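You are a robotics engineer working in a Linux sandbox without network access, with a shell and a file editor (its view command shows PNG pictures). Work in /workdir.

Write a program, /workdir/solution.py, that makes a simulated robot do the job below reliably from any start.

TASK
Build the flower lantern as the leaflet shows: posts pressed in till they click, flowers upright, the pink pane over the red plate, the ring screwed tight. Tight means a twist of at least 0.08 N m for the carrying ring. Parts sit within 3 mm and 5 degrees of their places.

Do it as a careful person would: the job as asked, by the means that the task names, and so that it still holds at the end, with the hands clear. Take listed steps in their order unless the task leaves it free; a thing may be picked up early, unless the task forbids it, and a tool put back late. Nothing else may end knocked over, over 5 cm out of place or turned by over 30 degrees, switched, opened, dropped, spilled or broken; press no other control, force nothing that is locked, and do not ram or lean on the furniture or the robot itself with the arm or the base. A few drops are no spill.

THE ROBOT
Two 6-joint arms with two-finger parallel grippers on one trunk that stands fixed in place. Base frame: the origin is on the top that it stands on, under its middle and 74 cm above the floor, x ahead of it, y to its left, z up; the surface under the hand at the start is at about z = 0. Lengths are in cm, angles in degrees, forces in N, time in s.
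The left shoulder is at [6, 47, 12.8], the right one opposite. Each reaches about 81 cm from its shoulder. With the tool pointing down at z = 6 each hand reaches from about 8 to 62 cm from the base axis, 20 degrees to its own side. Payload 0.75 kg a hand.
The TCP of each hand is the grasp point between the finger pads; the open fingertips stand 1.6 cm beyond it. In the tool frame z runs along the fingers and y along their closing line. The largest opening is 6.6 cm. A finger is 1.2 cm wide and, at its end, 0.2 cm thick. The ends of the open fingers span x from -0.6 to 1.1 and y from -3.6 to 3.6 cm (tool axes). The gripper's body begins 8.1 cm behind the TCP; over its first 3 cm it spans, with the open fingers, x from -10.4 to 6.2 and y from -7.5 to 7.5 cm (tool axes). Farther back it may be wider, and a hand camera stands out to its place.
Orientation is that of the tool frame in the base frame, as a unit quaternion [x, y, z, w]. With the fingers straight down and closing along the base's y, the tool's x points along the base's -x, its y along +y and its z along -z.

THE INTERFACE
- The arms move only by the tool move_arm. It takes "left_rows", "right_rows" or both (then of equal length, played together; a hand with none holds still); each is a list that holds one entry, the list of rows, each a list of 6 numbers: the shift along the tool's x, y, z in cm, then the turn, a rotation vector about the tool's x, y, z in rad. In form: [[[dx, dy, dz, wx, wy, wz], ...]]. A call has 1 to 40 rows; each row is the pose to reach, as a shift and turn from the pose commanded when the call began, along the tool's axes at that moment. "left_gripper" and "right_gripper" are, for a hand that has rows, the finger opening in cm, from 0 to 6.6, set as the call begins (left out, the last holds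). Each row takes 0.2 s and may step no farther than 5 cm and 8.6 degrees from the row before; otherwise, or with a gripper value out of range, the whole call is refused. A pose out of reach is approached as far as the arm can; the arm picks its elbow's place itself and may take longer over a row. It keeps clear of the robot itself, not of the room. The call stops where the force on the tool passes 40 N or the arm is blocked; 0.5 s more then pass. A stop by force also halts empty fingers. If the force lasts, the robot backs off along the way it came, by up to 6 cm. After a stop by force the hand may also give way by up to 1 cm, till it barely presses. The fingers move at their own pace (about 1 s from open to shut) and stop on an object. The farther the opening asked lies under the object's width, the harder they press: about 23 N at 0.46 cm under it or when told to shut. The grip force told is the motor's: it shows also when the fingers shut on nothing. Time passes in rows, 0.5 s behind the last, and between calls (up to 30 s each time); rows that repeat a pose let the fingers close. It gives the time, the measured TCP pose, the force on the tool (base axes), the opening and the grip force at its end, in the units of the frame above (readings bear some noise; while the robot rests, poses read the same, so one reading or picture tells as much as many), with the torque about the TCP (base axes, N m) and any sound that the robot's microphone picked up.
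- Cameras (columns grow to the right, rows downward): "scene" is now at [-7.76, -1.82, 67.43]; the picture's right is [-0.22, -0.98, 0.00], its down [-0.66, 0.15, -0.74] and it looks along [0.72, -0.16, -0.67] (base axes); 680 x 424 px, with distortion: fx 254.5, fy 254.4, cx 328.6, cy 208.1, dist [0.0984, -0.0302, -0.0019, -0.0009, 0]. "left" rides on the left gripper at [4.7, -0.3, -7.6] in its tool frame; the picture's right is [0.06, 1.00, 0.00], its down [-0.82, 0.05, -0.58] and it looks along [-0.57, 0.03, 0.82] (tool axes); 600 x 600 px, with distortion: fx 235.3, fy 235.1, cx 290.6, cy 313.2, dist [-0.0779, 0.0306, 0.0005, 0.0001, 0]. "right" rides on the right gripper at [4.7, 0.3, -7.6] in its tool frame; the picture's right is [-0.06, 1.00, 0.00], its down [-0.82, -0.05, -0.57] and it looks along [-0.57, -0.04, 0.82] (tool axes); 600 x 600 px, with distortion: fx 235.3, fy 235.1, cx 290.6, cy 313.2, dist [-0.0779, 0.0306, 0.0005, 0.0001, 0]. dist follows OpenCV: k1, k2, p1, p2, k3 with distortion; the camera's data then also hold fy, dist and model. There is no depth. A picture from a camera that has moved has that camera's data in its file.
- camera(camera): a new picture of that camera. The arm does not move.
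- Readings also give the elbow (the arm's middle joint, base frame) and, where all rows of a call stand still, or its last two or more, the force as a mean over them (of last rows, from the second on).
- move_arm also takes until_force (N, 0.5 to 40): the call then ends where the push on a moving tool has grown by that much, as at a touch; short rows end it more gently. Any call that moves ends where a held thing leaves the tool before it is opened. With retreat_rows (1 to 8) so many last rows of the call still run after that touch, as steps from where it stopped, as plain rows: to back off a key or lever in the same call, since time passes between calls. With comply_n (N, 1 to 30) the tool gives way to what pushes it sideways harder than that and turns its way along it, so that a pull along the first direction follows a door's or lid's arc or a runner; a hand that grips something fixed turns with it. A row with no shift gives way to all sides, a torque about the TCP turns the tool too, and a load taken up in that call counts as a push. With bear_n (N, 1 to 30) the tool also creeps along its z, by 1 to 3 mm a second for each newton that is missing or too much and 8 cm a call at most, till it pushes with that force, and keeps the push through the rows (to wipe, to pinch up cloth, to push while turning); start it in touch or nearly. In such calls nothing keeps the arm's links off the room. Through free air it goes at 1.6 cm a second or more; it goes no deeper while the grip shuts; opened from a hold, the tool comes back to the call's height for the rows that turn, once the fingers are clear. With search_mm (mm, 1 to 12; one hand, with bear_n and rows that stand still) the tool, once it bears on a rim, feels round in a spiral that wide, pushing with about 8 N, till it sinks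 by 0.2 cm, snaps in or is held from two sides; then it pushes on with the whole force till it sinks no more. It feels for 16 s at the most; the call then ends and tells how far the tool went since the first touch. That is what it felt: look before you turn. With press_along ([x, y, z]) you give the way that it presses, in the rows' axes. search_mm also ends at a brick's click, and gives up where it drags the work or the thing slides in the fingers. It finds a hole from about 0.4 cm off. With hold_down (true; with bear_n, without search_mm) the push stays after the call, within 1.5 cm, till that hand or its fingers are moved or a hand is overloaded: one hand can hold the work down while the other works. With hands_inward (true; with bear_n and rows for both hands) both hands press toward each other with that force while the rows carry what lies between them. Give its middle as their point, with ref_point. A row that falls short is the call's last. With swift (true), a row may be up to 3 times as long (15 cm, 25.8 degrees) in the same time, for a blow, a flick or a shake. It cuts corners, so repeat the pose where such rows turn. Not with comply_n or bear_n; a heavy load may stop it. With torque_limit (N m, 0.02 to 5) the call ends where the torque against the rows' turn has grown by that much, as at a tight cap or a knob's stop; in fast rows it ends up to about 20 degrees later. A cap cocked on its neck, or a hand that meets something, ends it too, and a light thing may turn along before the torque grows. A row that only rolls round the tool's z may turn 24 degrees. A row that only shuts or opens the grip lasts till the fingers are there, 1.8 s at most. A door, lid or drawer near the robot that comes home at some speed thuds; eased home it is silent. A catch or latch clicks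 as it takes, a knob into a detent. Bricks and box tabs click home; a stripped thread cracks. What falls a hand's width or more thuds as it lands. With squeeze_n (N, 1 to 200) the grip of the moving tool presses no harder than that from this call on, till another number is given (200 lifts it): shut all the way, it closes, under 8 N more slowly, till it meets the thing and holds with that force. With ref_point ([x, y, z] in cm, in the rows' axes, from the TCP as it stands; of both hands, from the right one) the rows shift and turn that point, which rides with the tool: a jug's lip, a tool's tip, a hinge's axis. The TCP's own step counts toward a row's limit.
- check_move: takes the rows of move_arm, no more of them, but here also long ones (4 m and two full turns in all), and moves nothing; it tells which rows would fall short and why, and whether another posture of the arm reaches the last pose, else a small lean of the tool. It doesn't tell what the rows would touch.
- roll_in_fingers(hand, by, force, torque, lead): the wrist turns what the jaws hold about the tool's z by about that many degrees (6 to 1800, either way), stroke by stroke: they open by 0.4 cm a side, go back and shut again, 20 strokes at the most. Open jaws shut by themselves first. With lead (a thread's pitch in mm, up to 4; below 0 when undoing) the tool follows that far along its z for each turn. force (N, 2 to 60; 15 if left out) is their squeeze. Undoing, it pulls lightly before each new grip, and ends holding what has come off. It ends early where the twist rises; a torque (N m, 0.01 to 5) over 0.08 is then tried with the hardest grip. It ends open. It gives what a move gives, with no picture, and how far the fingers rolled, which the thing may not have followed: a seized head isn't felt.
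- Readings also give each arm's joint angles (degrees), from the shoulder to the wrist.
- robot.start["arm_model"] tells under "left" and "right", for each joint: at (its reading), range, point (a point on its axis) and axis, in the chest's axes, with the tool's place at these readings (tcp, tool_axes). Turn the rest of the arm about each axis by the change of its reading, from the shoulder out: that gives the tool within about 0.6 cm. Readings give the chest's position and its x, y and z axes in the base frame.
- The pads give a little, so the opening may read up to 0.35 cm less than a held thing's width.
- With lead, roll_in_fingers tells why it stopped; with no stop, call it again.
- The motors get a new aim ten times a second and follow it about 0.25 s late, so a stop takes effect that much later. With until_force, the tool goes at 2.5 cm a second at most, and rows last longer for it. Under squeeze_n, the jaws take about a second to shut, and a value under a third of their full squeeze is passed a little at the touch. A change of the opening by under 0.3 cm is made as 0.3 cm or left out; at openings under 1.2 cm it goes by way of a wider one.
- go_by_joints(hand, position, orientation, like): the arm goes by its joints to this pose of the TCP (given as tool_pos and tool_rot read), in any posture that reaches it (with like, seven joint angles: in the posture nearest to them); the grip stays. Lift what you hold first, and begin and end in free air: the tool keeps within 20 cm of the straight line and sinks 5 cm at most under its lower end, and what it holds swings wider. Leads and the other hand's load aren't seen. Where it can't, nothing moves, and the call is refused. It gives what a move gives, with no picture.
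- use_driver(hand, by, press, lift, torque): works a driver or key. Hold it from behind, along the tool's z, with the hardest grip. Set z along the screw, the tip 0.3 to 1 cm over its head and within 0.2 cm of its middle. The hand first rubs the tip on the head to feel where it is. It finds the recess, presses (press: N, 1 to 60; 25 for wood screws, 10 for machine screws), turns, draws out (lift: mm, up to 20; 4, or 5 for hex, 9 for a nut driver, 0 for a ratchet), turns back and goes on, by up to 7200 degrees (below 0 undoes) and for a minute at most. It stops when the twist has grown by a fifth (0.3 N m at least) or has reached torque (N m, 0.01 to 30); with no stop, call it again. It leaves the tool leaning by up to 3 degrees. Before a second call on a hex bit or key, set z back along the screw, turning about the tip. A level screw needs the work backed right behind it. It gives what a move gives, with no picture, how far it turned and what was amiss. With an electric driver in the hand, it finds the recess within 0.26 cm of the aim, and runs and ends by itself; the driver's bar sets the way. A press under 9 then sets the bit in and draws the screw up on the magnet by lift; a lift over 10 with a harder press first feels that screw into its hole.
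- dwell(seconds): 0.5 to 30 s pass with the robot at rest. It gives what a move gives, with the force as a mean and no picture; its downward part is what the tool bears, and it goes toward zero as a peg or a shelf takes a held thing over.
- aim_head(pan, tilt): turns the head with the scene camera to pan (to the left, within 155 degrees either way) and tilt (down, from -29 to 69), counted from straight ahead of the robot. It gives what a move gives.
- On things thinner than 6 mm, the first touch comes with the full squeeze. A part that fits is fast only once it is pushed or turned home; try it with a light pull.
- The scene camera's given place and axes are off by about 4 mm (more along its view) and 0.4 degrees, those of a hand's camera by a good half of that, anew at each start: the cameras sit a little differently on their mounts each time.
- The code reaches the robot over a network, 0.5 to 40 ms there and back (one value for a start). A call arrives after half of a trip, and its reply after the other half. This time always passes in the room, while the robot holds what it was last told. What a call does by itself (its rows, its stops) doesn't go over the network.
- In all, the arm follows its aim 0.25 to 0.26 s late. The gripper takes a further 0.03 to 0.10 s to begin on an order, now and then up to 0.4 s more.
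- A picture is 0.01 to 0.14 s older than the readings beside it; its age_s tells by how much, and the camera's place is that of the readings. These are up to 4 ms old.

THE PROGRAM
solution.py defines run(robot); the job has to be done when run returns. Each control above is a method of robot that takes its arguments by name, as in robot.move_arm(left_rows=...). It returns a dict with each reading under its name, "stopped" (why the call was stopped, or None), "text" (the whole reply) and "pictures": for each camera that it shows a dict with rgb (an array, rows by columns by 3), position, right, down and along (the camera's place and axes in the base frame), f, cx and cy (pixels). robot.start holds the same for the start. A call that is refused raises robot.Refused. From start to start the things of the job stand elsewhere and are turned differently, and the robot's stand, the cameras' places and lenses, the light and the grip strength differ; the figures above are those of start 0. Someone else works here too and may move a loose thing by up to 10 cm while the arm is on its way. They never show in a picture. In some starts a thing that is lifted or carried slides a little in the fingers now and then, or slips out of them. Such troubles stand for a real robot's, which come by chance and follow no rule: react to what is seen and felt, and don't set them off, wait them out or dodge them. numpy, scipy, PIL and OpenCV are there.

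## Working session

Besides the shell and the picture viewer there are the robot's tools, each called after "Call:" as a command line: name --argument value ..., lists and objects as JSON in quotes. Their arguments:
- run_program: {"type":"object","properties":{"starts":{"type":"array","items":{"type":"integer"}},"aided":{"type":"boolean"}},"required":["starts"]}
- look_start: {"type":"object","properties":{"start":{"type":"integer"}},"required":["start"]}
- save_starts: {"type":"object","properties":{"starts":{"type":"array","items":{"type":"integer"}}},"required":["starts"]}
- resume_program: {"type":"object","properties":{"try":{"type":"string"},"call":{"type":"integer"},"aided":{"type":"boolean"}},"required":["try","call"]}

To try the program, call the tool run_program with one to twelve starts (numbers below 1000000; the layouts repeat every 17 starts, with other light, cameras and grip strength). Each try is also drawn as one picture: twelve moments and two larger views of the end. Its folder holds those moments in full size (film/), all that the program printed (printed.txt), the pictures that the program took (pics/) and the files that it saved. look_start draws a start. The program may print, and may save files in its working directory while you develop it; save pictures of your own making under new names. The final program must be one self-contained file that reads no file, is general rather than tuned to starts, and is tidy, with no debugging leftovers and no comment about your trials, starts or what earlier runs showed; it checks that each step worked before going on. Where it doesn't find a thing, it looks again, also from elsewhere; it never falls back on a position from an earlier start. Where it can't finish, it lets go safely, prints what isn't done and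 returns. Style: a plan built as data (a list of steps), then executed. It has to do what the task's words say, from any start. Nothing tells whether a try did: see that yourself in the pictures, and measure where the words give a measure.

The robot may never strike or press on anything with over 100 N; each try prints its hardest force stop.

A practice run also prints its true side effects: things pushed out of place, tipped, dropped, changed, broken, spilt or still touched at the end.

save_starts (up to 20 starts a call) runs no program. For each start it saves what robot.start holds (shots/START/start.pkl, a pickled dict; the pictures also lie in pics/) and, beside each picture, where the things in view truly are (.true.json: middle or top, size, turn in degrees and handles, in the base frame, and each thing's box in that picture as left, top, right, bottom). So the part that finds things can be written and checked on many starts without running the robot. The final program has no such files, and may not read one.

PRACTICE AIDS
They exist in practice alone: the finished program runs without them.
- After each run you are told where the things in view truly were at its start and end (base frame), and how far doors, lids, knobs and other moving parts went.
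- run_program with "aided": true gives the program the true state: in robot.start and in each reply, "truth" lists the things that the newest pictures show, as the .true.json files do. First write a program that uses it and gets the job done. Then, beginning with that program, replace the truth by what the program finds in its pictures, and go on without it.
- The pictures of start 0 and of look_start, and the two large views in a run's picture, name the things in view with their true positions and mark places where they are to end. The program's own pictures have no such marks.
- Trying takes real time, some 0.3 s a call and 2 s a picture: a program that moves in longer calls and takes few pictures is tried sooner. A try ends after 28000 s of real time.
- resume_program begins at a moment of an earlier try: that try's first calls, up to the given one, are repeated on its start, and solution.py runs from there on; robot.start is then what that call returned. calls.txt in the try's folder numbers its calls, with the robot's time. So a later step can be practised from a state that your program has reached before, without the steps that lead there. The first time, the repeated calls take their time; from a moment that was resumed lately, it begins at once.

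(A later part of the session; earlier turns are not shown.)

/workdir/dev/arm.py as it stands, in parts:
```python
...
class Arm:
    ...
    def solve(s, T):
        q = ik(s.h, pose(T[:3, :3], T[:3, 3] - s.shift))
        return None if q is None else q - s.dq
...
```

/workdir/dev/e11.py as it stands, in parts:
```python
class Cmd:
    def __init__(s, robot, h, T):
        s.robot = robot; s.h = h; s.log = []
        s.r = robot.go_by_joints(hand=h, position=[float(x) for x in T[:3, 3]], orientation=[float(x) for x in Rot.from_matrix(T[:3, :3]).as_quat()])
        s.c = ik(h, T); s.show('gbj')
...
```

View /workdir/v/a.png

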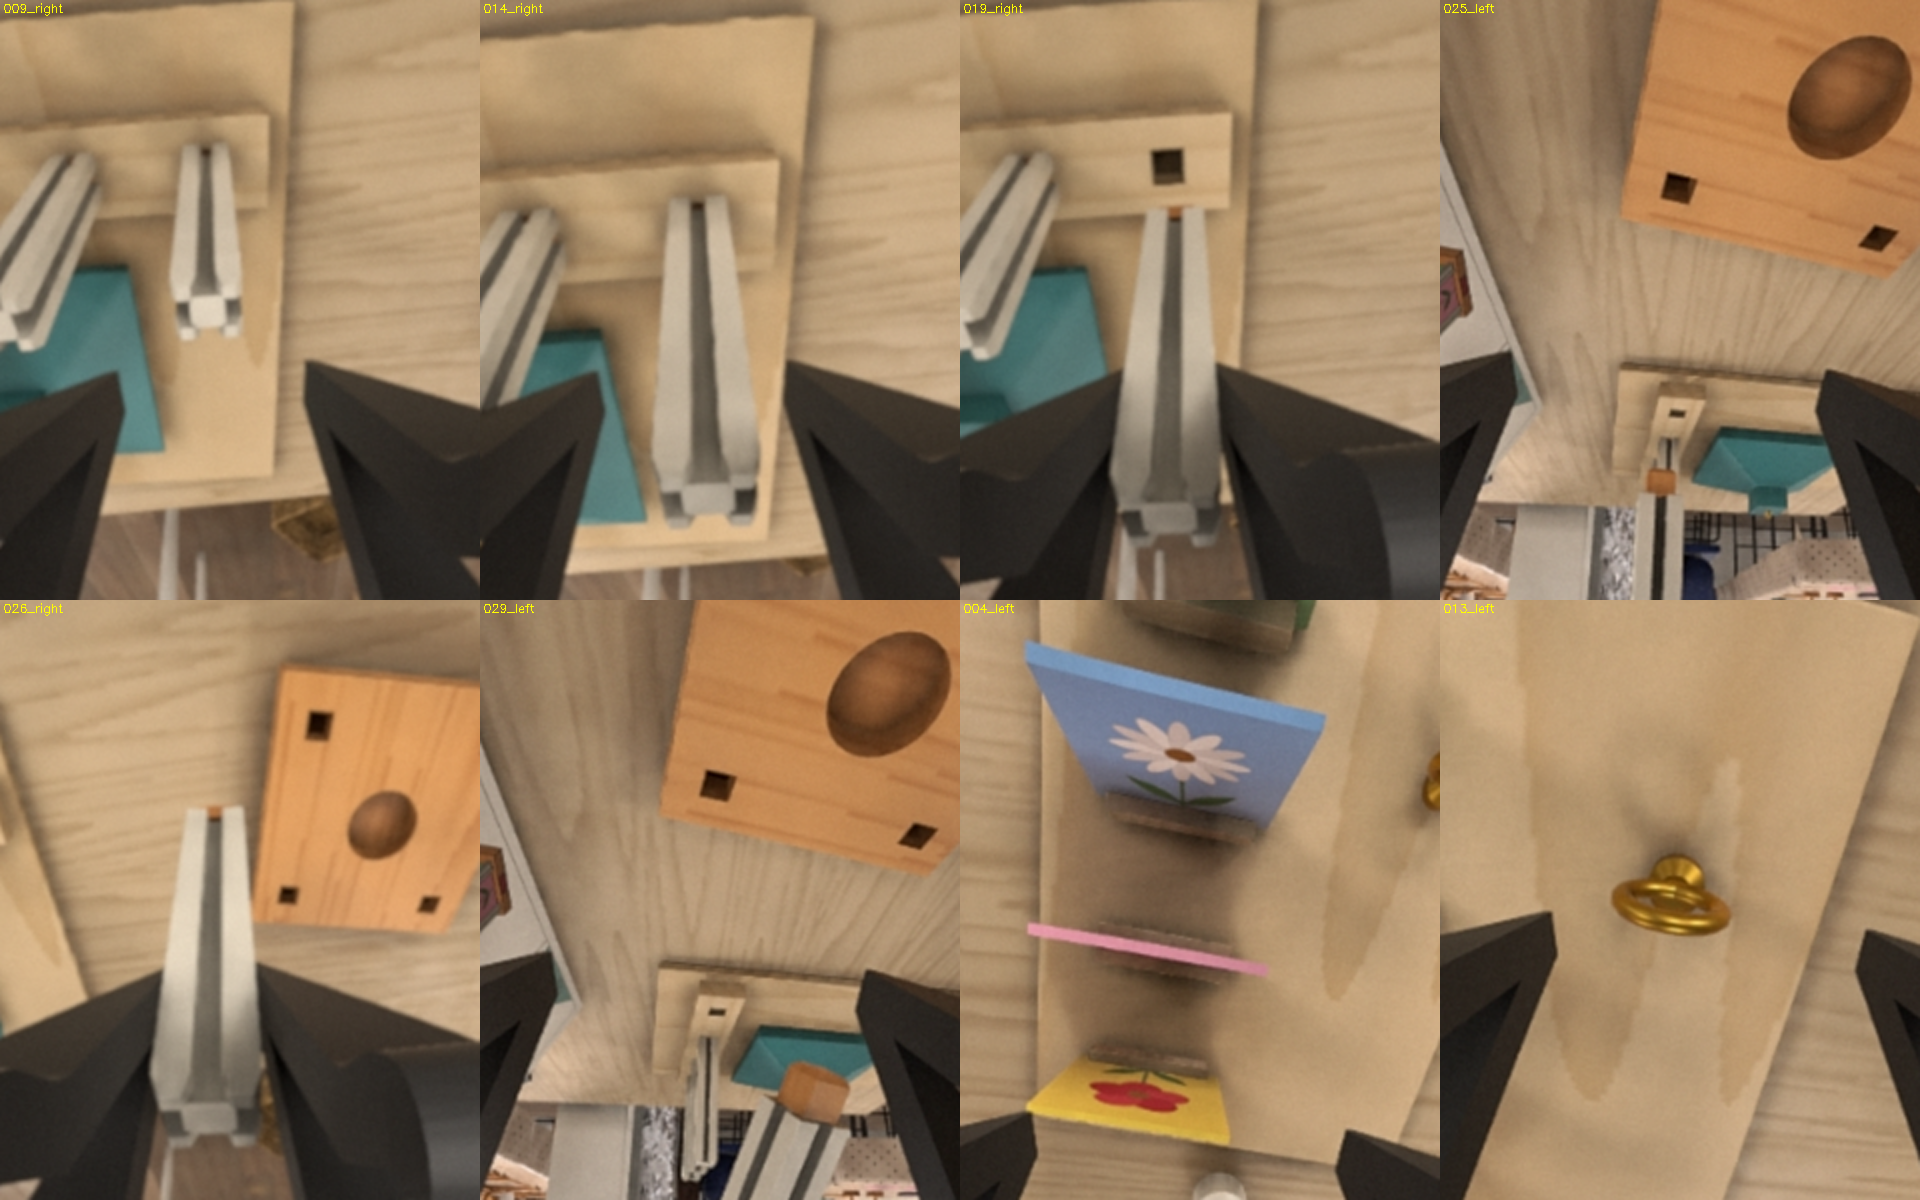

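```bash
mkdir -p /workdir/src; cd /workdir/src; cat > a_geom.py <<'EOF'
"""Builds the flower lantern: light, posts, panes, roof and ring, in the leaflet's order.

Every part is found by fitting its shape to the pictures.  Both arms are first calibrated on
the lantern base; the right hand then does the fitting, and the left hand brings it what lies
out of its reach.  Lengths are in cm, angles in degrees, poses are 4 x 4 matrices.
"""
import itertools

import cv2
import numpy as np
from scipy.ndimage import gaussian_filter1d
from scipy.optimize import least_squares
from scipy.spatial import ConvexHull
from scipy.spatial.transform import Rotation

# ---------------------------------------------------------------------------------- geometry

X, Y, Z = np.eye(3)


def rot(vector):
    return cv2.Rodrigues(np.radians(np.asarray(vector, float)))[0]


def rotvec(R):
    return np.degrees(Rotation.from_matrix(R[:3, :3]).as_rotvec())


def pose(place=(0, 0, 0), R=np.eye(3)):
    T = np.eye(4)
    T[:3, :3], T[:3, 3] = R, place
    return T


def spin(degrees, axis=Z):
    return pose(R=rot(degrees * axis))


def inverse(T):
    return pose(-T[:3, :3].T @ T[:3, 3], T[:3, :3].T)


def apply(T, points):
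    return np.asarray(points, float) @ T[:3, :3].T + T[:3, 3]


def raised(T, height):
    return pose(height * Z) @ T


def nudged(T, twist):
    """T shifted, and turned about its own origin, along the base axes."""
    return pose(T[:3, 3] + twist[:3], rot(twist[3:]) @ T[:3, :3])


def offset(T, origin):
    """The twist that nudges origin into T."""
    return np.r_[T[:3, 3] - origin[:3, 3], rotvec(T[:3, :3] @ origin[:3, :3].T)]


def norm(vector):
    return np.linalg.norm(vector, axis=-1)


def unit(vector):
    return vector / (norm(vector)[..., None] + 1e-12)


def bearing(vector):
    return np.degrees(np.arctan2(vector[1], vector[0]))


def wrap(angle, period=360):
    return (angle + period / 2) % period - period / 2


def lean(T):
    return np.degrees(np.arccos(np.clip(T[2, 2], -1, 1)))


def upright(T):
    """T with its z axis set vertical."""
    return pose(T[:3, 3], rot(lean(T) * unit(np.cross(T[:3, 2], Z))) @ T[:3, :3])


def tool(place, heading, tilt=0., roll=0.):
    """A hand's pose; its fingers lean by tilt from straight down toward heading."""
    return pose(place, rot(heading * Z) @ rot((180 - tilt) * Y) @ rot(roll * Z))


EOF
cat > b_shapes.py <<'EOF'
# ------------------------------------------------------------------------------------ shapes

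EDGE_STEP = .3


def outline(half_x, half_y, z, x=0., y=0.):
    return np.array([[x + i * half_x, y + j * half_y, z]
                     for i, j in ((1, 1), (-1, 1), (-1, -1), (1, -1))])


def circle(radius, z, count=24):
    angles = np.arange(count) * 2 * np.pi / count
    return np.c_[radius * np.cos(angles), radius * np.sin(angles), np.full(count, z)]


def block(half_x, half_y, bottom, top, x=0., y=0.):
    return np.r_[outline(half_x, half_y, bottom, x, y), outline(half_x, half_y, top, x, y)]


def disc(radius, bottom, top, count=24):
    return np.r_[circle(radius, bottom, count), circle(radius, top, count)]


def fourfold(points):
    return [apply(spin(90 * k), points) for k in range(4)]


def edge_points(a, b, normals, widths):
    """Rows of point, direction, both faces' normals and both faces' widths along an edge."""
    count = max(1, int(norm(b - a) / EDGE_STEP))
    points = a + np.outer((np.arange(count) + .5) / count, b - a)
    return np.c_[points, np.tile(np.r_[unit(b - a), normals[0], normals[1], widths], (count, 1))]


class Shape:
    """Convex solids of one colour, and the outlines of holes in its upward faces."""

    def __init__(self, colour, solids, holes=()):
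        self.colour = colour
        self.solids = solids
        hulls = [ConvexHull(solid) for solid in solids]
        planes = [np.unique(hull.equations.round(4), axis=0) for hull in hulls]
        most = max(map(len, planes))
        self.planes = np.array([np.resize(p, (most, 4)) for p in planes])
        self.corners = np.vstack(solids)
        self.middle = (self.corners.min(0) + self.corners.max(0)) / 2
        self.radius = norm(self.corners - self.middle).max()
        edges = np.vstack([edge for hull in hulls for edge in self._edges(hull)])
        points, n1, n2 = edges[:, :3], edges[:, 6:9], edges[:, 9:12]
        seam = np.any([self.distance(points + .03 * n) < 0 for n in (n1, n2)], axis=0)
        rims = [edge_points(a, b, (Z, Z), (1, 1))
                for hole in holes for a, b in zip(hole, np.roll(hole, 1, 0))]
        self.edges = np.vstack([edges[~seam]] + rims)

    @staticmethod
    def _edges(hull):
        for i, corner in np.ndindex(hull.neighbors.shape):
            j = hull.neighbors[i, corner]
            planes = hull.equations[[i, j]]
            if i < j and planes[0, :3] @ planes[1, :3] < .9999:
                a, b = hull.points[np.delete(hull.simplices[i], corner)]
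                reach = norm(np.cross(hull.points - a, unit(b - a)))
                widths = [reach[abs(hull.points @ p[:3] + p[3]) < 1e-3].max() for p in planes]
                yield edge_points(a, b, planes[:, :3], widths)

    def distance(self, points):
        """About how far points lie outside the shape."""
        return (self.planes[..., :3] @ points.T + self.planes[..., 3:]).max(1).min(0)

    def hit(self, origin, rays):
        """The multiple of each ray at which it enters the shape."""
        slope = self.planes[..., :3] @ rays.T + 1e-12
        steps = -(self.planes[..., :3] @ origin + self.planes[..., 3])[..., None] / slope
        enter = np.where(slope < 0, steps, -np.inf).max(1)
        leave = np.where(slope > 0, steps, np.inf).min(1)
        return np.where((enter < leave) & (enter > 0), enter, np.inf).min(0)


def hoop(radius, thickness, height, count=12):
    """The pieces of a ring that stands in the x-z plane."""
    section = circle(thickness, 0, 8) + radius * X
    cuts = [apply(spin(360 * k / count, Y), section) + height * Z for k in range(count + 1)]
    return [np.r_[a, b] for a, b in zip(cuts, cuts[1:])]


BASE_TOP, POST_TOP, SOCKET, SOCKET_FLOOR, WELL_FLOOR = 2.4, 13.9, 4.7, 1.2, 1.
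BASE = Shape('wood', [block(6.8, 6.8, 0, BASE_TOP)],
             fourfold(outline(.62, .62, BASE_TOP, SOCKET, SOCKET)) + [circle(2, BASE_TOP)])
LIGHT = Shape('white', [disc(1.9, 0, 3.3)])
POST = Shape('white', [block(.45, .45, 1.2, 12.7)] + fourfold(
    np.r_[block(.33, .33, 1.2, 12.2, .57, .57), outline(.15, .15, 12.7, .55, .55)]))
PANES = {colour: Shape(colour, [block(4.2, .2, 0, 11.2)])
         for colour in ('blue', 'yellow', 'green', 'pink')}
ROOF = Shape('teal', [block(6.55, 6.55, 0, .7),
                      np.r_[block(6.8, 6.8, .7, 1.25), outline(1.6, 1.6, 3.85)],
                      block(1.6, 1.6, 3.85, 5.95)])
RING = Shape('gold', [disc(.9, 0, .9, 12)] + hoop(1.5, .3, 2.5))
FINGER = Shape('dark', [np.r_[outline(.7, .15, 1.7, 0, .1), outline(3, 1.5, -4, 0, 1.7),
                              outline(3, 1.5, -8.1, 0, 2.5)]])
PALM = Shape('dark', [block(3, 7.5, -15, -8.1), block(1.6, 2, -11, -7, 4.6),
                      block(3.7, 4, -15, -9, -6.7), block(3, 3.5, -22, -15)])


class Body:
    """A shape at a pose."""

    def __init__(self, shape, T):
        self.shape, self.T = shape, T

    @property
    def middle(self):
        return apply(self.T, self.shape.middle)

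    def distance(self, points):
        return self.shape.distance(apply(inverse(self.T), points))


def hand_bodies(T, gap):
    return [Body(PALM, T)] + [Body(FINGER, T @ spin(turn) @ pose(gap / 2 * Y)) for turn in (0, 180)]


EOF
cat > c_vision.py <<'EOF'
# ------------------------------------------------------------------------------------ vision

# Log ratios of red and blue to green, counted from those of the table top.
COLOURS = {
    'table': [(0, 0), (.04, -.06)], 'wood': [(.16, -.22), (.25, -.33)], 'white': [(-.11, .13)],
    'blue': [(-.4, .4)], 'green': [(-.41, -.18)], 'pink': [(.2, .35)], 'teal': [(-.56, .23)],
    'yellow': [(0, -.7)], 'gold': [(0, -.7), (.15, -.65)], 'red': [(.8, .15)],
}


class View:
    """A picture freed of lens distortion, with its camera's pose."""

    def __init__(self, picture):
        self.f = np.array([picture['f'], picture.get('fy', picture['f'])])
        self.centre = np.array([picture['cx'], picture['cy']])
        lens = np.c_[np.diag(self.f), self.centre]
        lens = np.r_[lens, [Z]]
        self.centre = self.centre + 20
        flat = np.r_[np.c_[np.diag(self.f), self.centre], [Z]]
        rgb = np.asarray(picture['rgb'])
        self.size = np.array(rgb.shape[1::-1]) + 40
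        maps = cv2.initUndistortRectifyMap(lens, np.array(picture.get('dist', [0.] * 5), float),
                                           None, flat, tuple(self.size), cv2.CV_32FC1)
        self.rgb = cv2.remap(rgb, *maps, cv2.INTER_CUBIC, borderMode=cv2.BORDER_REPLICATE)
        self.valid = ((maps[0] > 2) & (maps[0] < rgb.shape[1] - 3)
                      & (maps[1] > 2) & (maps[1] < rgb.shape[0] - 3))
        axes = np.array([picture['right'], picture['down'], picture['along']], float).T
        self.T = pose(picture['position'], Rotation.from_matrix(axes).as_matrix())
        self.tint = np.zeros(2)
        self.hands = []

    def project(self, points):
        local = apply(inverse(self.T), points)
        return local[..., :2] / np.maximum(local[..., 2:], .3) * self.f + self.centre

    def rays(self, pixels):
        return np.c_[(pixels - self.centre) / self.f, np.ones(len(pixels))] @ self.T[:3, :3].T

    def at(self, image, pixels):
        """The image's values at pixels; zero outside it."""
        x, y = np.moveaxis(pixels.round().astype(int), -1, 0)
        inside = (x >= 0) & (x < self.size[0]) & (y >= 0) & (y < self.size[1])
        values = image[y * inside, x * inside]
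        return values * inside.reshape(inside.shape + (1,) * (image.ndim - 2))

    def chroma(self):
        log = np.log(cv2.GaussianBlur(self.rgb.astype(np.float32), (0, 0), .6) + 4)
        return log[..., ::2] - log[..., 1:2]

    def share(self, colour):
        """How surely each pixel is of this colour, from 0 to 1."""
        chroma = self.chroma() - self.tint.astype(np.float32)

        def distance(samples):
            return np.min([cv2.magnitude(chroma[..., 0] - r, chroma[..., 1] - b)
                           for r, b in samples], axis=0)

        own = COLOURS[colour]
        others = [s for samples in COLOURS.values() if not set(samples) & set(own) for s in samples]
        lead = distance(others) - distance(own)
        bright = np.clip((self.rgb.max(2) - (70 if colour == 'white' else 35)) / np.float32(20), 0, 1)
        return np.clip(.5 + 6 * lead, 0, 1) * bright * self.valid

    def silhouette(self, bodies, corner=(0, 0), size=None):
        mask = np.zeros(tuple(self.size if size is None else size)[::-1], np.uint8)
        for body in bodies:
            if (body.middle - self.T[:3, 3]) @ self.T[:3, 2] < 0:
                continue
            pixels = ((self.project(apply(body.T, body.shape.corners)) - corner) * 8).astype(np.int32)
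            for part in np.split(pixels, np.cumsum([len(s) for s in body.shape.solids])[:-1]):
                cv2.fillConvexPoly(mask, cv2.convexHull(part), 1, cv2.LINE_8, 3)
        return mask

    def cast(self, pixels, bodies):
        """The depth and the colour of the nearest body at each pixel."""
        rays = self.rays(pixels)
        depth, colour = np.full(len(rays), np.inf), np.full(len(rays), '', object)
        for body in bodies:
            toward = body.middle - self.T[:3, 3]
            near = np.flatnonzero(norm(np.cross(unit(rays), toward)) < body.shape.radius)
            local = inverse(body.T)
            hit = body.shape.hit(apply(local, self.T[:3, 3]), rays[near] @ local[:3, :3].T)
            nearer = hit < depth[near]
            depth[near[nearer]], colour[near[nearer]] = hit[nearer], body.shape.colour
        return depth, colour


class Outline:
    """The edges of one body that one view should show, and where the picture has them."""

    def __init__(self, view, body, scene):
        self.view, self.body = view, body
        edges, R = body.shape.edges, body.T[:3, :3]
        points = apply(body.T, edges[:, :3])
        eye = view.T[:3, 3] - points
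        depth = -eye @ view.T[:3, 2]
        n1, n2 = edges[:, 6:9] @ R.T, edges[:, 9:12] @ R.T
        facing = np.c_[(n1 * unit(eye)).sum(1), (n2 * unit(eye)).sum(1)]
        width = facing * edges[:, 12:] * view.f[0] / norm(eye)[:, None]
        bend = (n1 * n2).sum(1)
        rim = facing.prod(1) < 0
        crease = (width.min(1) > 3) & ((bend < .6) | (bend > .9999))
        pixels = view.project(points)
        along = view.project(points + .01 * edges[:, 3:6] @ R.T) - pixels
        across = unit(along) @ [[0, -1], [1, 0]]
        outward = view.project(points + .01 * (n1 + n2)) - pixels
        across *= np.where((outward * across).sum(1) < 0, -1, 1)[:, None]
        keep = np.flatnonzero((rim | crease) & (depth > 1.5) & view.at(view.valid, pixels))
        others = [b for b in scene if b is not body] + view.hands
        free = view.cast(pixels[keep], [body])[0] > depth[keep] - .15
        for side in (-3, 3):
            near, colour = view.cast(pixels[keep] + side * across[keep], others)
            free &= (near > depth[keep] - .3) & ((colour != 'dark') | (near > depth[keep] + 3))
        behind = view.cast(pixels[keep] + 2.5 * across[keep], others + [body])[1]
        keep, behind = keep[free], behind[free]
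        self.local, self.across = edges[keep, :3], across[keep]
        self.border = rim[keep] & (behind != body.shape.colour)
        self.weight = np.minimum(1, norm(along[keep]) * 100 * EDGE_STEP / 4)
        self.share = view.share(body.shape.colour)

    def search(self, reach):
        """Looks for the likeliest edge within reach pixels across each expected one."""
        self.found = self.view.project(apply(self.body.T, self.local))
        self.seen = np.zeros(len(self.found), bool)
        if not len(self.found):
            return
        steps = np.arange(-reach - 2.5, reach + 2.6, .5)
        line = self.found[:, None] + steps[:, None] * self.across[:, None]

        def profile(image):
            rows = [(line + k * self.across[:, None, ::-1] * [1, -1]).astype(np.float32)
                    for k in (-1, 0, 1)]
            return np.mean([cv2.remap(image, row, None, cv2.INTER_CUBIC) for row in rows], axis=0)

        slope = norm(gaussian_filter1d(profile(self.view.rgb), 1.4, axis=1, order=1))
        share = profile(self.share)
        drop = np.roll(share, 4, 1) - np.roll(share, -4, 1)
        merit = np.sqrt(slope) * np.where(self.border[:, None], .1 + np.clip(drop, 0, 1), 1)
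        merit *= (slope >= np.roll(slope, 1, 1)) & (slope >= np.roll(slope, -1, 1))
        merit *= np.exp(-.5 * (steps / reach) ** 2) * (abs(steps) <= reach)
        rows, best = np.arange(len(line)), np.clip(merit.argmax(1), 1, len(steps) - 2)
        a, b, c = (slope[rows, best + k] for k in (-1, 0, 1))
        shift = steps[best] + .25 * np.clip((a - c) / (a - 2 * b + c - 1e-9), -1, 1)
        self.found = self.found + shift[:, None] * self.across
        self.seen = (merit[rows, best] > 0) & (b > 1.3) & self.view.at(self.view.valid, self.found)

    def errors(self):
        """The edges' points, their errors in pixels, and those errors' gradients per cm."""
        points = apply(self.body.T, self.local)
        pixels = self.view.project(points)
        gradient = [((self.view.project(points + .01 * axis) - pixels) * self.across).sum(1) * 100
                    for axis in (X, Y, Z)]
        return points, ((pixels - self.found) * self.across).sum(1), np.transpose(gradient)

    def support(self):
        """The weight of the edges that the picture bears out, and that of all."""
        good = self.seen & (abs(self.errors()[1]) < 1.2)
        return np.array([self.weight @ good, self.weight.sum()])


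def fit(views, bodies, scene, slack, reaches=(8, 5, 3, 2, 2)):
    """Moves bodies and views till their edges meet those in the pictures.

    slack maps what may move to the doubt in its pose: shifts and turns along the base axes.
    Returns for each body the share of its edges that the pictures bear out.
    """
    movers = list(slack)
    priors = [mover.T for mover in movers]
    stiffness = np.concatenate([np.asarray(slack[mover], float) ** -2 for mover in movers])
    scene = list(scene) + [body for body in bodies if body not in scene]
    for index, reach in enumerate(reaches):
        if index in (0, len(reaches) - 2):
            outlines = [Outline(view, body, scene) for view in views for body in bodies]
        for edges in outlines:
            edges.search(reach)
        for scale in (reach / 2, reach / 3, reach / 4):
            matrix = np.diag(stiffness)
            pull = stiffness * np.concatenate([offset(m.T, T) for m, T in zip(movers, priors)])
            for edges in outlines:
                points, error, gradient = edges.errors()
                weight = edges.weight * edges.seen / (1 + (error / scale) ** 2) ** 2 / scale ** 2
                rows = np.zeros((len(points), len(stiffness)))
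                for mover, sign in ((edges.body, 1), (edges.view, -1)):
                    if mover in slack:
                        k = 6 * movers.index(mover)
                        turn = np.radians(np.cross(points - mover.T[:3, 3], gradient))
                        rows[:, k:k + 6] = sign * np.c_[gradient, turn]
                matrix += rows.T * weight @ rows
                pull += rows.T * weight @ error
            for mover, twist in zip(movers, np.linalg.solve(matrix, -pull).reshape(-1, 6)):
                mover.T = nudged(mover.T, twist)
    totals = [sum(e.support() for e in outlines if e.body is body) for body in bodies]
    return [good / max(count, 12) for good, count in totals]


EOF
cat > ../dev/lib.py <<'EOF'
import os, pickle, glob, time, sys
for _f in sorted(glob.glob('/workdir/src/[a-f]_*.py')): exec(compile(open(_f).read(), _f, 'exec'))
np.set_printoptions(precision=2, suppress=True, linewidth=200)
def load(run, i): return pickle.load(open(f'/workdir/runs/{run}/shot{i:03d}.pkl', 'rb'))
def overlay(view, bodies, scene=(), crop=None, sc=2, reach=3, hands=False):
    img = cv2.resize(view.rgb[..., ::-1].copy(), None, fx=sc, fy=sc, interpolation=cv2.INTER_CUBIC)
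    pts = []
    for b in bodies:
        o = Outline(view, b, list(scene) + list(bodies)); o.search(reach)
        if not len(o.local): continue
        P, e, _ = o.errors(); uv = view.project(P); pts.append(uv)
        for p, ee, s, bo in zip(uv, e, o.seen, o.border):
            col = (0, 0, 255) if not s or abs(ee) > 1.2 else (0, 255, 0) if bo else (255, 128, 0)
            cv2.circle(img, tuple((((p + .5) * sc - .5) * 8).astype(int)), 6, col, -1, cv2.LINE_AA, 3)
    if hands:
        m = cv2.resize(view.silhouette(view.hands), None, fx=sc, fy=sc, interpolation=cv2.INTER_NEAREST)
        cv2.drawContours(img, cv2.findContours(m, cv2.RETR_LIST, cv2.CHAIN_APPROX_NONE)[0], -1, (255, 0, 255), 1)
    if crop == 'auto' and pts:
        p = np.vstack(pts); crop = np.r_[np.maximum(p.min(0) - 15, 0), p.max(0) + 15].astype(int)
    if crop is not None and not isinstance(crop, str): img = img[int(crop[1] * sc):int(crop[3] * sc), int(crop[0] * sc):int(crop[2] * sc)]
    return img
def sheet(ims, cols, out='/workdir/v/a.png', cell=None):
    if cell: ims = [cv2.resize(i, None, fx=min(cell[0] / i.shape[1], cell[1] / i.shape[0]), fy=min(cell[0] / i.shape[1], cell[1] / i.shape[0]), interpolation=cv2.INTER_AREA) for i in ims]
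    H = max(i.shape[0] for i in ims); W = max(i.shape[1] for i in ims)
    ims = [cv2.copyMakeBorder(i, 0, H - i.shape[0], 0, W - i.shape[1], 0) for i in ims]
    while len(ims) % cols: ims.append(ims[0] * 0)
    cv2.imwrite(out, np.vstack([np.hstack(ims[j:j + cols]) for j in range(0, len(ims), cols)]))
EOF
cd ../dev; python - <<'EOF'
import pickle
d=pickle.load(open('cal.pkl','rb')); print(type(d), list(d)[:5] if isinstance(d,dict) else len(d))
x=d[list(d)[0]] if isinstance(d,dict) else d[0]
print(type(x), len(x)); print([type(i) for i in (x if not isinstance(x,dict) else x.values())][:3]); 
y=x[0] if not isinstance(x,dict) else x
print({k:(type(v),getattr(v,'shape',None)) for k,v in y.items()} if isinstance(y,dict) else [(type(v),getattr(v,'shape',None)) for v in y])
s=pickle.load(open('../shots/0/start.pkl','rb')); print(list(s)); print({k:v for k,v in s['pictures']['left'].items() if k!='rgb'})
EOF
```

```text
<class 'dict'> [('005_start0', 'left'), ('005_start0', 'right'), ('005_start2', 'left'), ('005_start2', 'right'), ('005_start14', 'left')]
<class 'list'> 27
[<class 'dict'>, <class 'dict'>, <class 'dict'>]
{'Tr': (<class 'numpy.ndarray'>, (4, 4)), 'X': (<class 'numpy.ndarray'>, (4, 4)), 'T': (<class 'numpy.ndarray'>, (4, 4)), 'r': (<class 'numpy.float64'>, ()), 'n': (<class 'numpy.int64'>, ()), 'read': (<class 'dict'>, None), 'P': (<class 'numpy.ndarray'>, (214, 3)), 'm': (<class 'numpy.ndarray'>, (214, 2)), 'nn': (<class 'numpy.ndarray'>, (214, 2)), 'cam': (<class 'dict'>, None)}
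['stopped', 'text', 'clock', 'left_tool_pos', 'left_tool_rot', 'left_contact_force', 'left_wrist_torque', 'left_finger_gap', 'left_finger_force', 'left_joint angles', 'left_elbow', 'right_tool_pos', 'right_tool_rot', 'right_contact_force', 'right_wrist_torque', 'right_finger_gap', 'right_finger_force', 'right_joint angles', 'right_elbow', 'chest position', 'chest axes', 'head pan, tilt', 'pictures', 'arm_model']
{'position': array([29.96,  6.09, 29.33]), 'right': array([-0.0514,  0.9986,  0.014 ]), 'down': array([0.824 , 0.0345, 0.5655]), 'along': array([ 0.5642,  0.0406, -0.8246]), 'f': 235.3, 'cx': 290.6, 'cy': 313.2, 'fy': 235.1, 'dist': array([-0.0779,  0.0306,  0.0005,  0.0001,  0.    ]), 'model': 'radial', 'age_s': 0.016}
```

```bash
cd /workdir/src; cat > d_seek.py <<'EOF'
class Matcher:
    """Rates poses of a shape by how well its silhouette covers its colour in some views."""

    def __init__(self, views, shape, scene):
        self.views, self.shape, self.votes = views, shape, []
        for view in views:
            known = [body for body in scene if body.shape.colour == shape.colour
                     or (body.shape is not BASE and shape is not BASE and body.T[2, 3] < 20
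                         and body.shape.radius > shape.radius)]
            hidden = cv2.dilate(view.silhouette(view.hands + known), np.ones((3, 3), np.uint8))
            self.votes.append((2 * view.share(shape.colour) - 1) * view.valid * (1 - hidden))

    def _patches(self, T):
        body = Body(self.shape, T)
        for view, votes in zip(self.views, self.votes):
            pixels = view.project(apply(T, self.shape.corners))
            low = np.clip(pixels.min(0) - 8, 0, view.size).astype(int)
            high = np.clip(pixels.max(0) + 8, 0, view.size).astype(int)
            if (high > low).all():
                yield (view.silhouette([body], low, high - low), votes[low[1]:high[1], low[0]:high[0]],
                       norm(body.middle - view.T[:3, 3]))

    def score(self, T):
        return sum(float((mask * votes).sum()) * distance for mask, votes, distance in self._patches(T))

    def overlap(self, T):
        """Silhouette and colour in common, as a share of both together."""
        common, union = 0., 0.
        for mask, votes, distance in self._patches(T):
            around = cv2.dilate(mask, np.ones((13, 13), np.uint8))
            common += distance * (mask * (votes > 0)).sum()
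            union += distance * ((around * (votes > 0)).sum() + (mask * (votes < 0)).sum())
        return common / max(union, 1000)

    def climb(self, T, steps, rounds=4):
        """Improves T by twists about the shape's middle, halving them each round."""
        best = self.score(T)
        for scale in .5 ** np.arange(rounds):
            for _ in range(12):
                before = best
                for twist in np.r_[steps, -np.asarray(steps)] * scale:
                    trial = nudged(T @ pose(self.shape.middle), twist) @ pose(-self.shape.middle)
                    score = self.score(trial)
                    if score > best:
                        T, best = trial, score
                if best == before:
                    break
        return T

    def spots(self, rest, low, high, count):
        """The places between low and high where the shape, posed like rest, most likely is."""
        step = min(1., self.shape.radius / 5, 2 * np.ptp(self.shape.corners, axis=0).min())
        grid = np.stack(np.meshgrid(*map(np.arange, low, high, (step, step)), [0.], indexing='ij'), -1)[:, :, 0]
        inner = self.shape.middle + .7 * (self.shape.edges[:, :3] - self.shape.middle)
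        inner = apply(rest, inner[np.linspace(0, len(inner) - 1, 40).astype(int)])
        merit = sum(view.at(votes, view.project(grid[:, :, None] + inner)).clip(-.4).mean(2)
                    for view, votes in zip(self.views, self.votes))
        merit = cv2.GaussianBlur(merit, (0, 0), 1)
        peaks = merit == cv2.dilate(merit, np.ones((7, 7), np.uint8))
        return grid[peaks][np.argsort(-merit[peaks])[:count]]


def seek(views, shape, rests, low, high, scene=(), count=4):
    """Likely poses of a shape on the table, best first, each with its overlap.

    rests are the ways it may lie, with its middle over the origin.
    """
    matcher = Matcher(views, shape, scene)
    steps = np.diag([.8, .8, .4, 0, 0, 12.])[[0, 1, 2, 5]]
    found = []
    for spot in matcher.spots(rests[0], low, high, count):
        starts = sorted((pose(spot) @ rest for rest in rests), key=matcher.score)[-3:]
        T = max((matcher.climb(start, steps, 2) for start in starts), key=matcher.score)
        T = matcher.climb(T, steps / 4, 2)
        found.append((matcher.overlap(T), T))
    return sorted(found, key=lambda item: -item[0])


EOF
cat > e_arm.py <<'EOF'
# -------------------------------------------------------------------------------------- arms

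SHOULDERS = {'left': np.array([6., 47., 12.8]), 'right': np.array([6., -47., 12.8])}
UPPER_ARM, FOREARM, HAND = np.array([6., 0., 30.]), 30., 20.
LOWEST, HIGHEST = np.array([-150, -95, 16, -170, 8, -170]), np.array([150, 68, 170, 170, 122, 170])
SAG = np.array([0, -1., -.45, 0, 0, 0])         # command less joint angle, without friction
PLAY = np.array([.12, .8, .3, .15, .1, .15])    # what friction adds to that while a joint moves
OPEN = 6.6


class Trouble(Exception):
    """A step did not go as it should."""


def links(side, q):
    """The elbow, the wrist and the tool's pose at these joint angles."""
    R = rot(q[0] * Z) @ rot(q[1] * Y)
    elbow = SHOULDERS[side] + R @ UPPER_ARM
    R = R @ rot(q[2] * Y)
    wrist = elbow + FOREARM * R[:, 2]
    R = R @ rot(q[3] * Z) @ rot(q[4] * Y) @ rot(q[5] * Z)
    return elbow, wrist, pose(wrist + HAND * R[:, 2], R)


def joints(side, T):
    """The joint angles for a tool pose, elbow up; the arm is stretched if it falls short."""
    wrist = T[:3, 3] - HAND * T[:3, 2] - SHOULDERS[side]
    upper, crook = norm(UPPER_ARM), np.arctan2(UPPER_ARM[0], UPPER_ARM[2])
    bend = np.arccos(np.clip((wrist @ wrist - upper ** 2 - FOREARM ** 2) / (2 * upper * FOREARM), -1, 1))
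    rise = (np.arctan2(norm(wrist[:2]), wrist[2])
            - np.arctan2(FOREARM * np.sin(bend), upper + FOREARM * np.cos(bend)))
    M = (rot(bearing(wrist) * Z) @ rot(np.degrees(rise + bend) * Y)).T @ T[:3, :3]
    return np.r_[bearing(wrist), np.degrees([
        rise - crook, bend + crook, np.arctan2(M[1, 2], M[0, 2]),
        np.arccos(np.clip(M[2, 2], -1, 1)), np.arctan2(M[2, 1], -M[2, 0])])]


def read_pose(reply, side):
    return pose(reply[side + '_tool_pos'], Rotation.from_quat(reply[side + '_tool_rot']).as_matrix())


EOF
cd ../dev; cat >> lib.py <<'EOF'
CAL0 = {'right': (np.array([0.2, 0.24, 0.22, -1.48, -0.44, -0.02]), np.array([-0.17, 0.25, 0.16])),
        'left': (np.array([-0.85, 0.04, -0.41, 2.84, 2.27, 2.68]) * [-1, 1, 1, -1, 1, -1], np.array([0.71, 0.39, -0.14]))}
def truebody(t):
    n = t['name']; c = np.array(t['centre'])
    sh = BASE if 'base' in n else POST if 'corner post' in n else ROOF if 'roof' in n else RING if 'ring' in n else LIGHT if 'votive' in n else PANES.get(n.split()[0])
    if sh is None: return None
    return Body(sh, pose((c[0], c[1], t['foot_top_z'][0]), rot(t['yaw'] * Z)))
EOF
cat > t.py <<'EOF'
from lib import *
# calibrate mounts for start 0 from the old base fits
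d=pickle.load(open('cal.pkl','rb')); st=pickle.load(open('../shots/0/start.pkl','rb'))
out={}
for h in ('left','right'):
    given=inverse(read_pose(st,h))@View(st['pictures'][h]).T
    recs=d[('005_start0',h)]
    qs=[joints(h,View(r['cam']).T@inverse(given)) if 'rgb' in r['cam'] else joints(h,r['Tr']) for r in recs]
    def model(x,q): return pose(x[6:9])@links(h,q+x[:6])[2]@given@pose(x[9:12],rot(x[12:15]))
    f=lambda x:np.r_[np.concatenate([offset(model(x,q),r['T'])/[.03,.03,.03,.1,.1,.1] for q,r in zip(qs,recs)]),x/([1,1,1,3,3,3]+[.7]*3+[.3]*3+[.25]*3)]
    o=least_squares(f,np.zeros(15),loss='soft_l1'); print(h,o.x,np.median(np.abs(o.fun[:-15]).reshape(-1,6),0)); out[h]=(o.x,given)
pickle.dump(out,open('cal0.pkl','wb'))
EOF
python t.py
cat >> lib.py <<'EOF'
def shotview(s):
    cal = pickle.load(open('/workdir/dev/cal0.pkl', 'rb')); v = View(s['pic']); v.tools = {}
    for h in ('left', 'right'):
        x, given = cal[h]
        q = joints(h, v.T @ inverse(given) if s['cam'] == h else read_pose(s['read'], h))
        v.tools[h] = T = pose(x[6:9]) @ links(h, q + x[:6])[2]
        v.hands += hand_bodies(T, s['read'][h + '_finger_gap'])
        if s['cam'] == h: v.T = T @ given @ pose(x[9:12], rot(x[12:15]))
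    v.tint = np.array([.17, -.26])
    return v
EOF
cat > t.py <<'EOF'
from lib import *
ims=[]
for run,i in [('007_start0',1),('007_start0',3),('007_start0',8),('008_start0',6),('008_start0',11),('010_start0',2)]:
    s=load(run,i); v=shotview(s); B=[b for b in map(truebody,s['truth']) if b]
    t=time.time(); ims.append(overlay(v,B,sc=1,hands=True)[:520]); print(time.time()-t)
sheet(ims,3)
EOF
python t.py
```

```text
left [ 0.78  0.25 -0.46 -2.85  2.12 -2.66  0.7   0.55 -0.08 -0.31  0.22 -0.2  -0.2   0.28  0.15] [0.66 0.96 0.94 0.63 0.81 0.61]
right [ 0.19  0.41  0.01 -1.6  -0.4  -0.06 -0.37  0.33  0.17 -0.03  0.11 -0.26 -0.    0.28  0.16] [1.37 1.25 1.29 0.63 1.01 0.7 ]
1.0687055587768555
1.0077919960021973
1.4501171112060547
1.335580587387085
1.2631447315216064
1.0394437313079834
```

View /workdir/v/a.png

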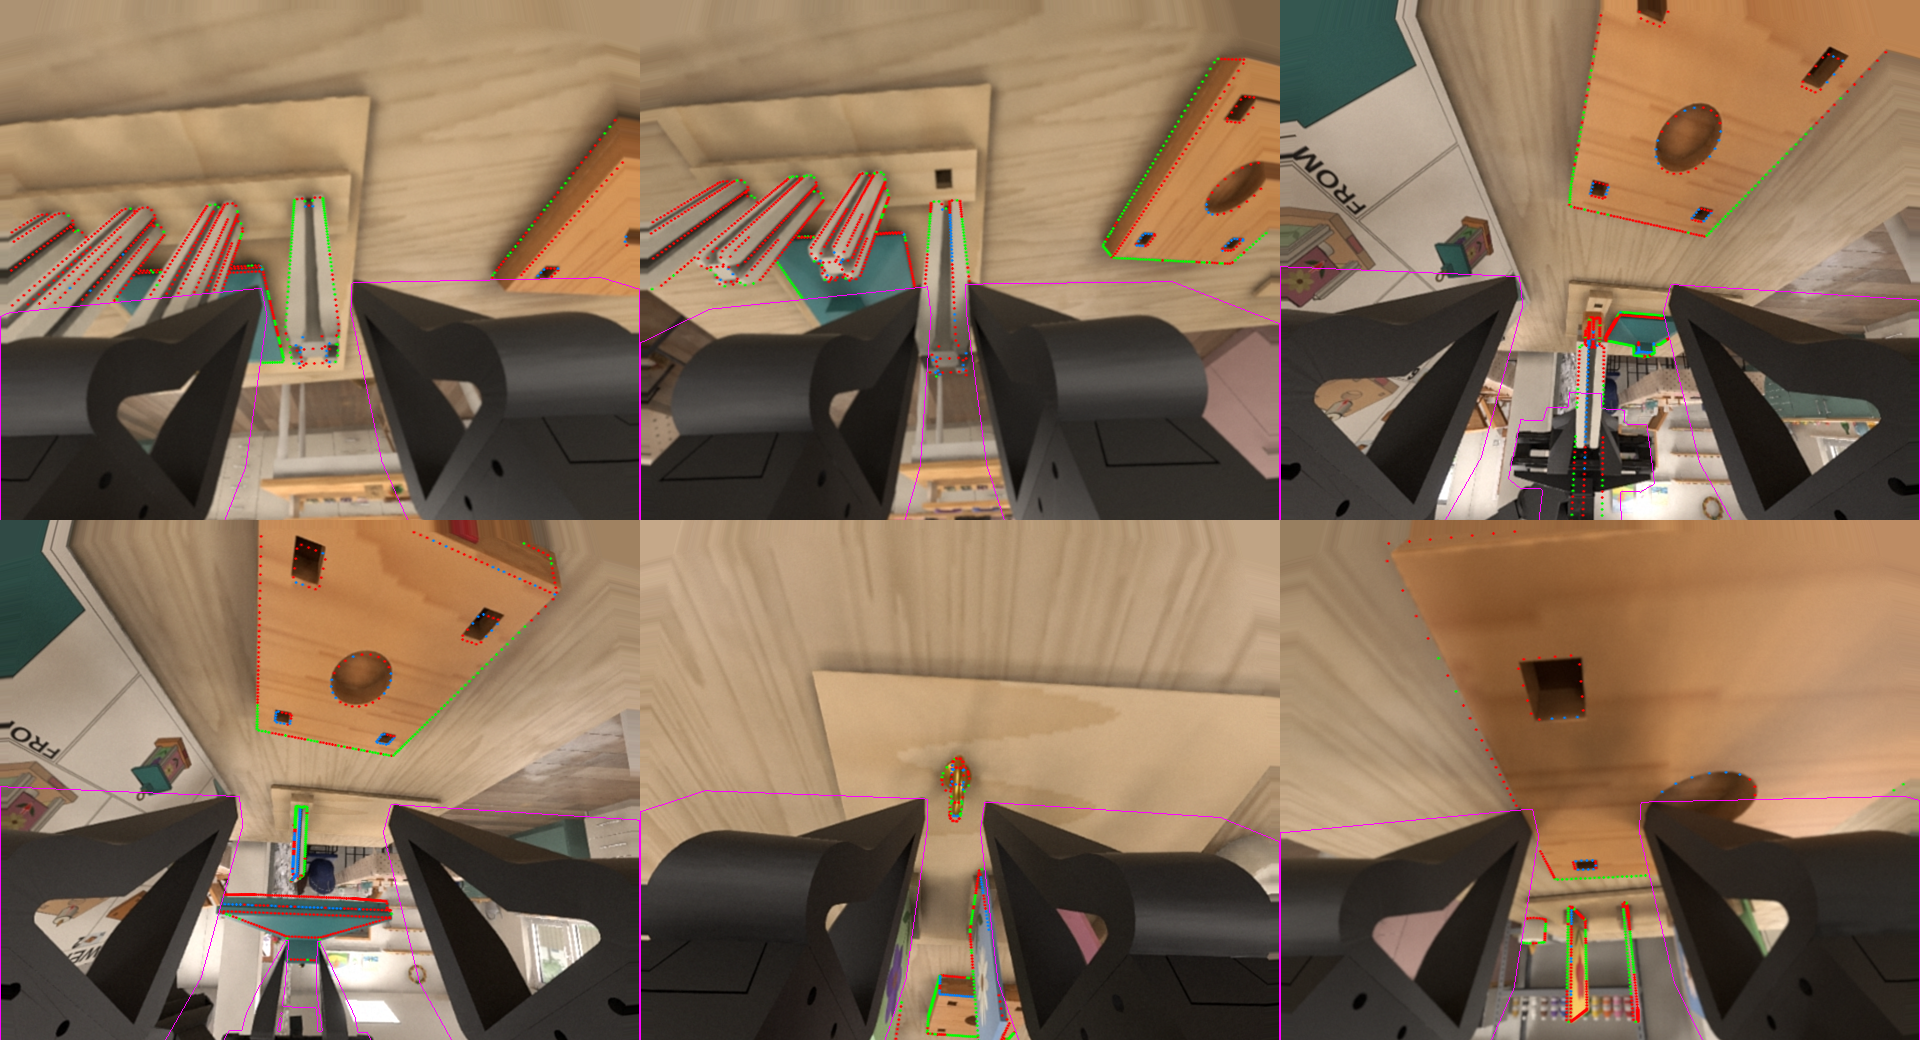

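```bash
cd /workdir/dev; cat > t.py <<'EOF'
from lib import *
d=pickle.load(open('cal.pkl','rb')); st=pickle.load(open('../shots/0/start.pkl','rb'))
out={}
for h in ('left','right'):
    given=inverse(read_pose(st,h))@View(st['pictures'][h]).T
    recs=d[('005_start0',h)]
    qs=[joints(h,View(dict(r['cam'],rgb=np.zeros((4,4,3),np.uint8))).T@inverse(given)) for r in recs]
    def model(x,q): return pose(x[6:9])@links(h,q+x[:6])[2]@given@pose(x[9:12],rot(x[12:15]))
    f=lambda x:np.r_[np.concatenate([offset(model(x,q),r['T'])/[.03,.03,.03,.1,.1,.1] for q,r in zip(qs,recs)]),x/([1,1,1,3,3,3]+[.7]*3+[.3]*3+[.25]*3)]
    o=least_squares(f,np.zeros(15),loss='soft_l1'); print(h,o.x,np.median(np.abs(o.fun[:-15]).reshape(-1,6),0)); out[h]=(o.x,given)
pickle.dump(out,open('cal0.pkl','wb'))
from scipy import ndimage
V=[]
for run,i in [('007_start0',1),('007_start0',3),('008_start0',0),('008_start0',11),('008_start0',12),('010_start0',2),('010_start0',9),('010_start0',7)]:
    s=load(run,i); v=shotview(s); g=cv2.GaussianBlur(v.rgb,(0,0),1).astype(int)
    m=((g.max(2)<90)&(g.max(2)-g.min(2)<14)).astype(np.uint8); m=cv2.morphologyEx(m,cv2.MORPH_OPEN,np.ones((5,5),np.uint8))
    n,l,stt,_=cv2.connectedComponentsWithStats(m); k=stt[:,4]>9000; k[0]=0; m=ndimage.binary_fill_holes(k[l])
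    V.append((v,v.tools[s['cam']],s['read'][s['cam']+'_finger_gap'],m)); print(s['cam'],V[-1][2])
def shape(p):
    sec=lambda hx,a,b,z:outline(hx,(b-a)/2,z,0,(a+b)/2)
    return [np.r_[sec(p[0],p[1],p[2],p[3]),sec(p[4],p[5],p[6],p[7])], np.r_[sec(p[8],p[9],p[10],p[11]),sec(p[12],p[13],p[10],-8.1)]]
class S: pass
def cost(p):
    s=S(); s.solids=shape(p); s.corners=np.vstack(s.solids); s.middle=np.array([0,0,0.]); c=0
    for v,T,g,m in V:
        k=v.silhouette([Body(s,T@spin(t)@pose(g/2*Y)) for t in (0,180)])>0
        c+=3*(m&~k&v.valid)[:540].sum()+(k&~m&v.valid)[:540].sum()
    return c
p=np.array([.6,0,.2,1.6, 2.9,.3,2,-5.5, 2.5,.8,5,-5,2.5,.8]); best=cost(p)
for stp in (.4,.2,.1,.05):
    for it in range(6):
        b0=best
        for j in range(len(p)):
            if j in (3,4,7): continue
            for sg in (1,-1):
                q=p.copy(); q[j]+=sg*stp; c=cost(q)
                if c<best: p,best=q,c
        if b0==best: break
    print(stp,best,p)
F=Shape('dark',shape(p)); ims=[]
for v,T,g,m in V[:6]:
    v.hands=[Body(F,T@spin(t)@pose(g/2*Y)) for t in (0,180)]; ims.append(overlay(v,[],sc=1,hands=True)[230:560])
sheet(ims,3)
EOF
python t.py
```

```text
left [ 0.84  0.21 -0.5  -2.86  2.17 -2.53  0.68  0.43 -0.13 -0.24  0.19 -0.16 -0.18  0.36  0.17] [0.63 0.79 0.96 0.81 0.75 0.39]
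right [ 0.23  0.37  0.06 -1.61 -0.39  0.06 -0.29  0.23  0.25  0.08  0.02 -0.23  0.03  0.36  0.17] [1.49 1.33 1.2  0.57 1.03 0.53]
right 4.0
right 1.74
right 6.59
left 2.55
left 2.55
right 4.77
left 3.63
left 6.59
0.4 108896 [ 0.2  0.4  0.2  1.6  2.9  0.7  0.8 -5.5  2.1  0.8  4.2 -3.8  1.3  0.4]
0.2 102769 [ 0.2  0.2  0.2  1.6  2.9  0.9  0.8 -5.5  2.1  0.6  3.8 -3.8  2.3  1. ]
0.1 102287 [ 0.2  0.2  0.2  1.6  2.9  0.8  0.8 -5.5  2.1  0.6  3.8 -3.8  2.3  0.9]
0.05 102140 [ 0.2   0.2   0.2   1.6   2.9   0.8   0.8  -5.5   2.1   0.6   3.75 -3.8   2.35  0.95]Traceback (most recent call last):
  File "/workdir/dev/t.py", line 40, in <module>
    F=Shape('dark',shape(p)); ims=[]
  File "/workdir/src/b_shapes.py", line 41, in __init__
    hulls = [ConvexHull(solid) for solid in solids]
             ~~~~~~~~~~^^^^^^^
  File "scipy/spatial/_qhull.pyx", line 2492, in scipy.spatial._qhull.ConvexHull.__init__
  File "scipy/spatial/_qhull.pyx", line 356, in scipy.spatial._qhull._Qhull.__init__
scipy.spatial._qhull.QhullError: QH6154 Qhull precision error: Initial simplex is flat (facet 1 is coplanar with the interior point)

While executing:  | qhull i Qt
Options selected for Qhull 2020.2.r 2020/08/31:
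  run-id 1364731161  incidence  Qtriangulate  _pre-merge  _zero-centrum
  _max-width 7.1  Error-roundoff 7.4e-15  _one-merge 5.2e-14
  _near-inside 2.6e-13  Visible-distance 1.5e-14  U-max-coplanar 1.5e-14
  Width-outside 3e-14  _wide-facet 8.9e-14  _maxoutside 5.9e-14

The input to qhull appears to be less than 3 dimensional, or a
computation has overflowed.

Qhull could not construct a clearly convex simplex from points:
- p6(v4):  -2.9   0.8  -5.5
- p0(v3):   0.2   0.2   1.6
- p4(v2):   2.9   0.8  -5.5
- p5(v1):  -2.9   0.8  -5.5

The center point is coplanar with a facet, or a vertex is coplanar
with a neighboring facet.  The maximum round off error for
computing distances is 7.4e-15.  The center point, facets and distances
to the center point are as follows:

center point   -0.675     0.65   -3.725

facet p0 p4 p5 distance= -5.6e-17
facet p6 p4 p5 distance= -1.8
facet p6 p0 p5 distance= -1.3
facet p6 p0 p4 distance= -1.1e-16

These points either have a maximum or minimum x-coordinate, or
they maximize the determinant for k coordinates.  Trial points
are first selected from points that maximize a coordinate.

The min and max coordinates for each dimension are:
  0:      -2.9       2.9  difference=  5.8
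  1:       0.2       0.8  difference=  0.6
  2:      -5.5       1.6  difference=  7.1

If the input should be full dimensional, you have several options that
may determine an initial simplex:
  - use 'QJ'  to joggle the input and make it full dimensional
  - use 'QbB' to scale the points to the unit cube
  - use 'QR0' to randomly rotate the input for different maximum points
  - use 'Qs'  to search all points for the initial simplex
  - use 'En'  to specify a maximum roundoff error less than 7.4e-15.
  - trace execution with 'T3' to see the determinant for each point.

If the input is lower dimensional:
  - use 'QJ' to joggle the input and make it full dimensional
  - use 'Qbk:0Bk:0' to delete coordinate k from the input.  You should
    pick the coordinate with the least range.  The hull will have the
    correct topology.
  - determine the flat containing the points, rotate the points
    into a coordinate plane, and delete the other coordinates.
  - add one or more points to make the input full dimensional.
```

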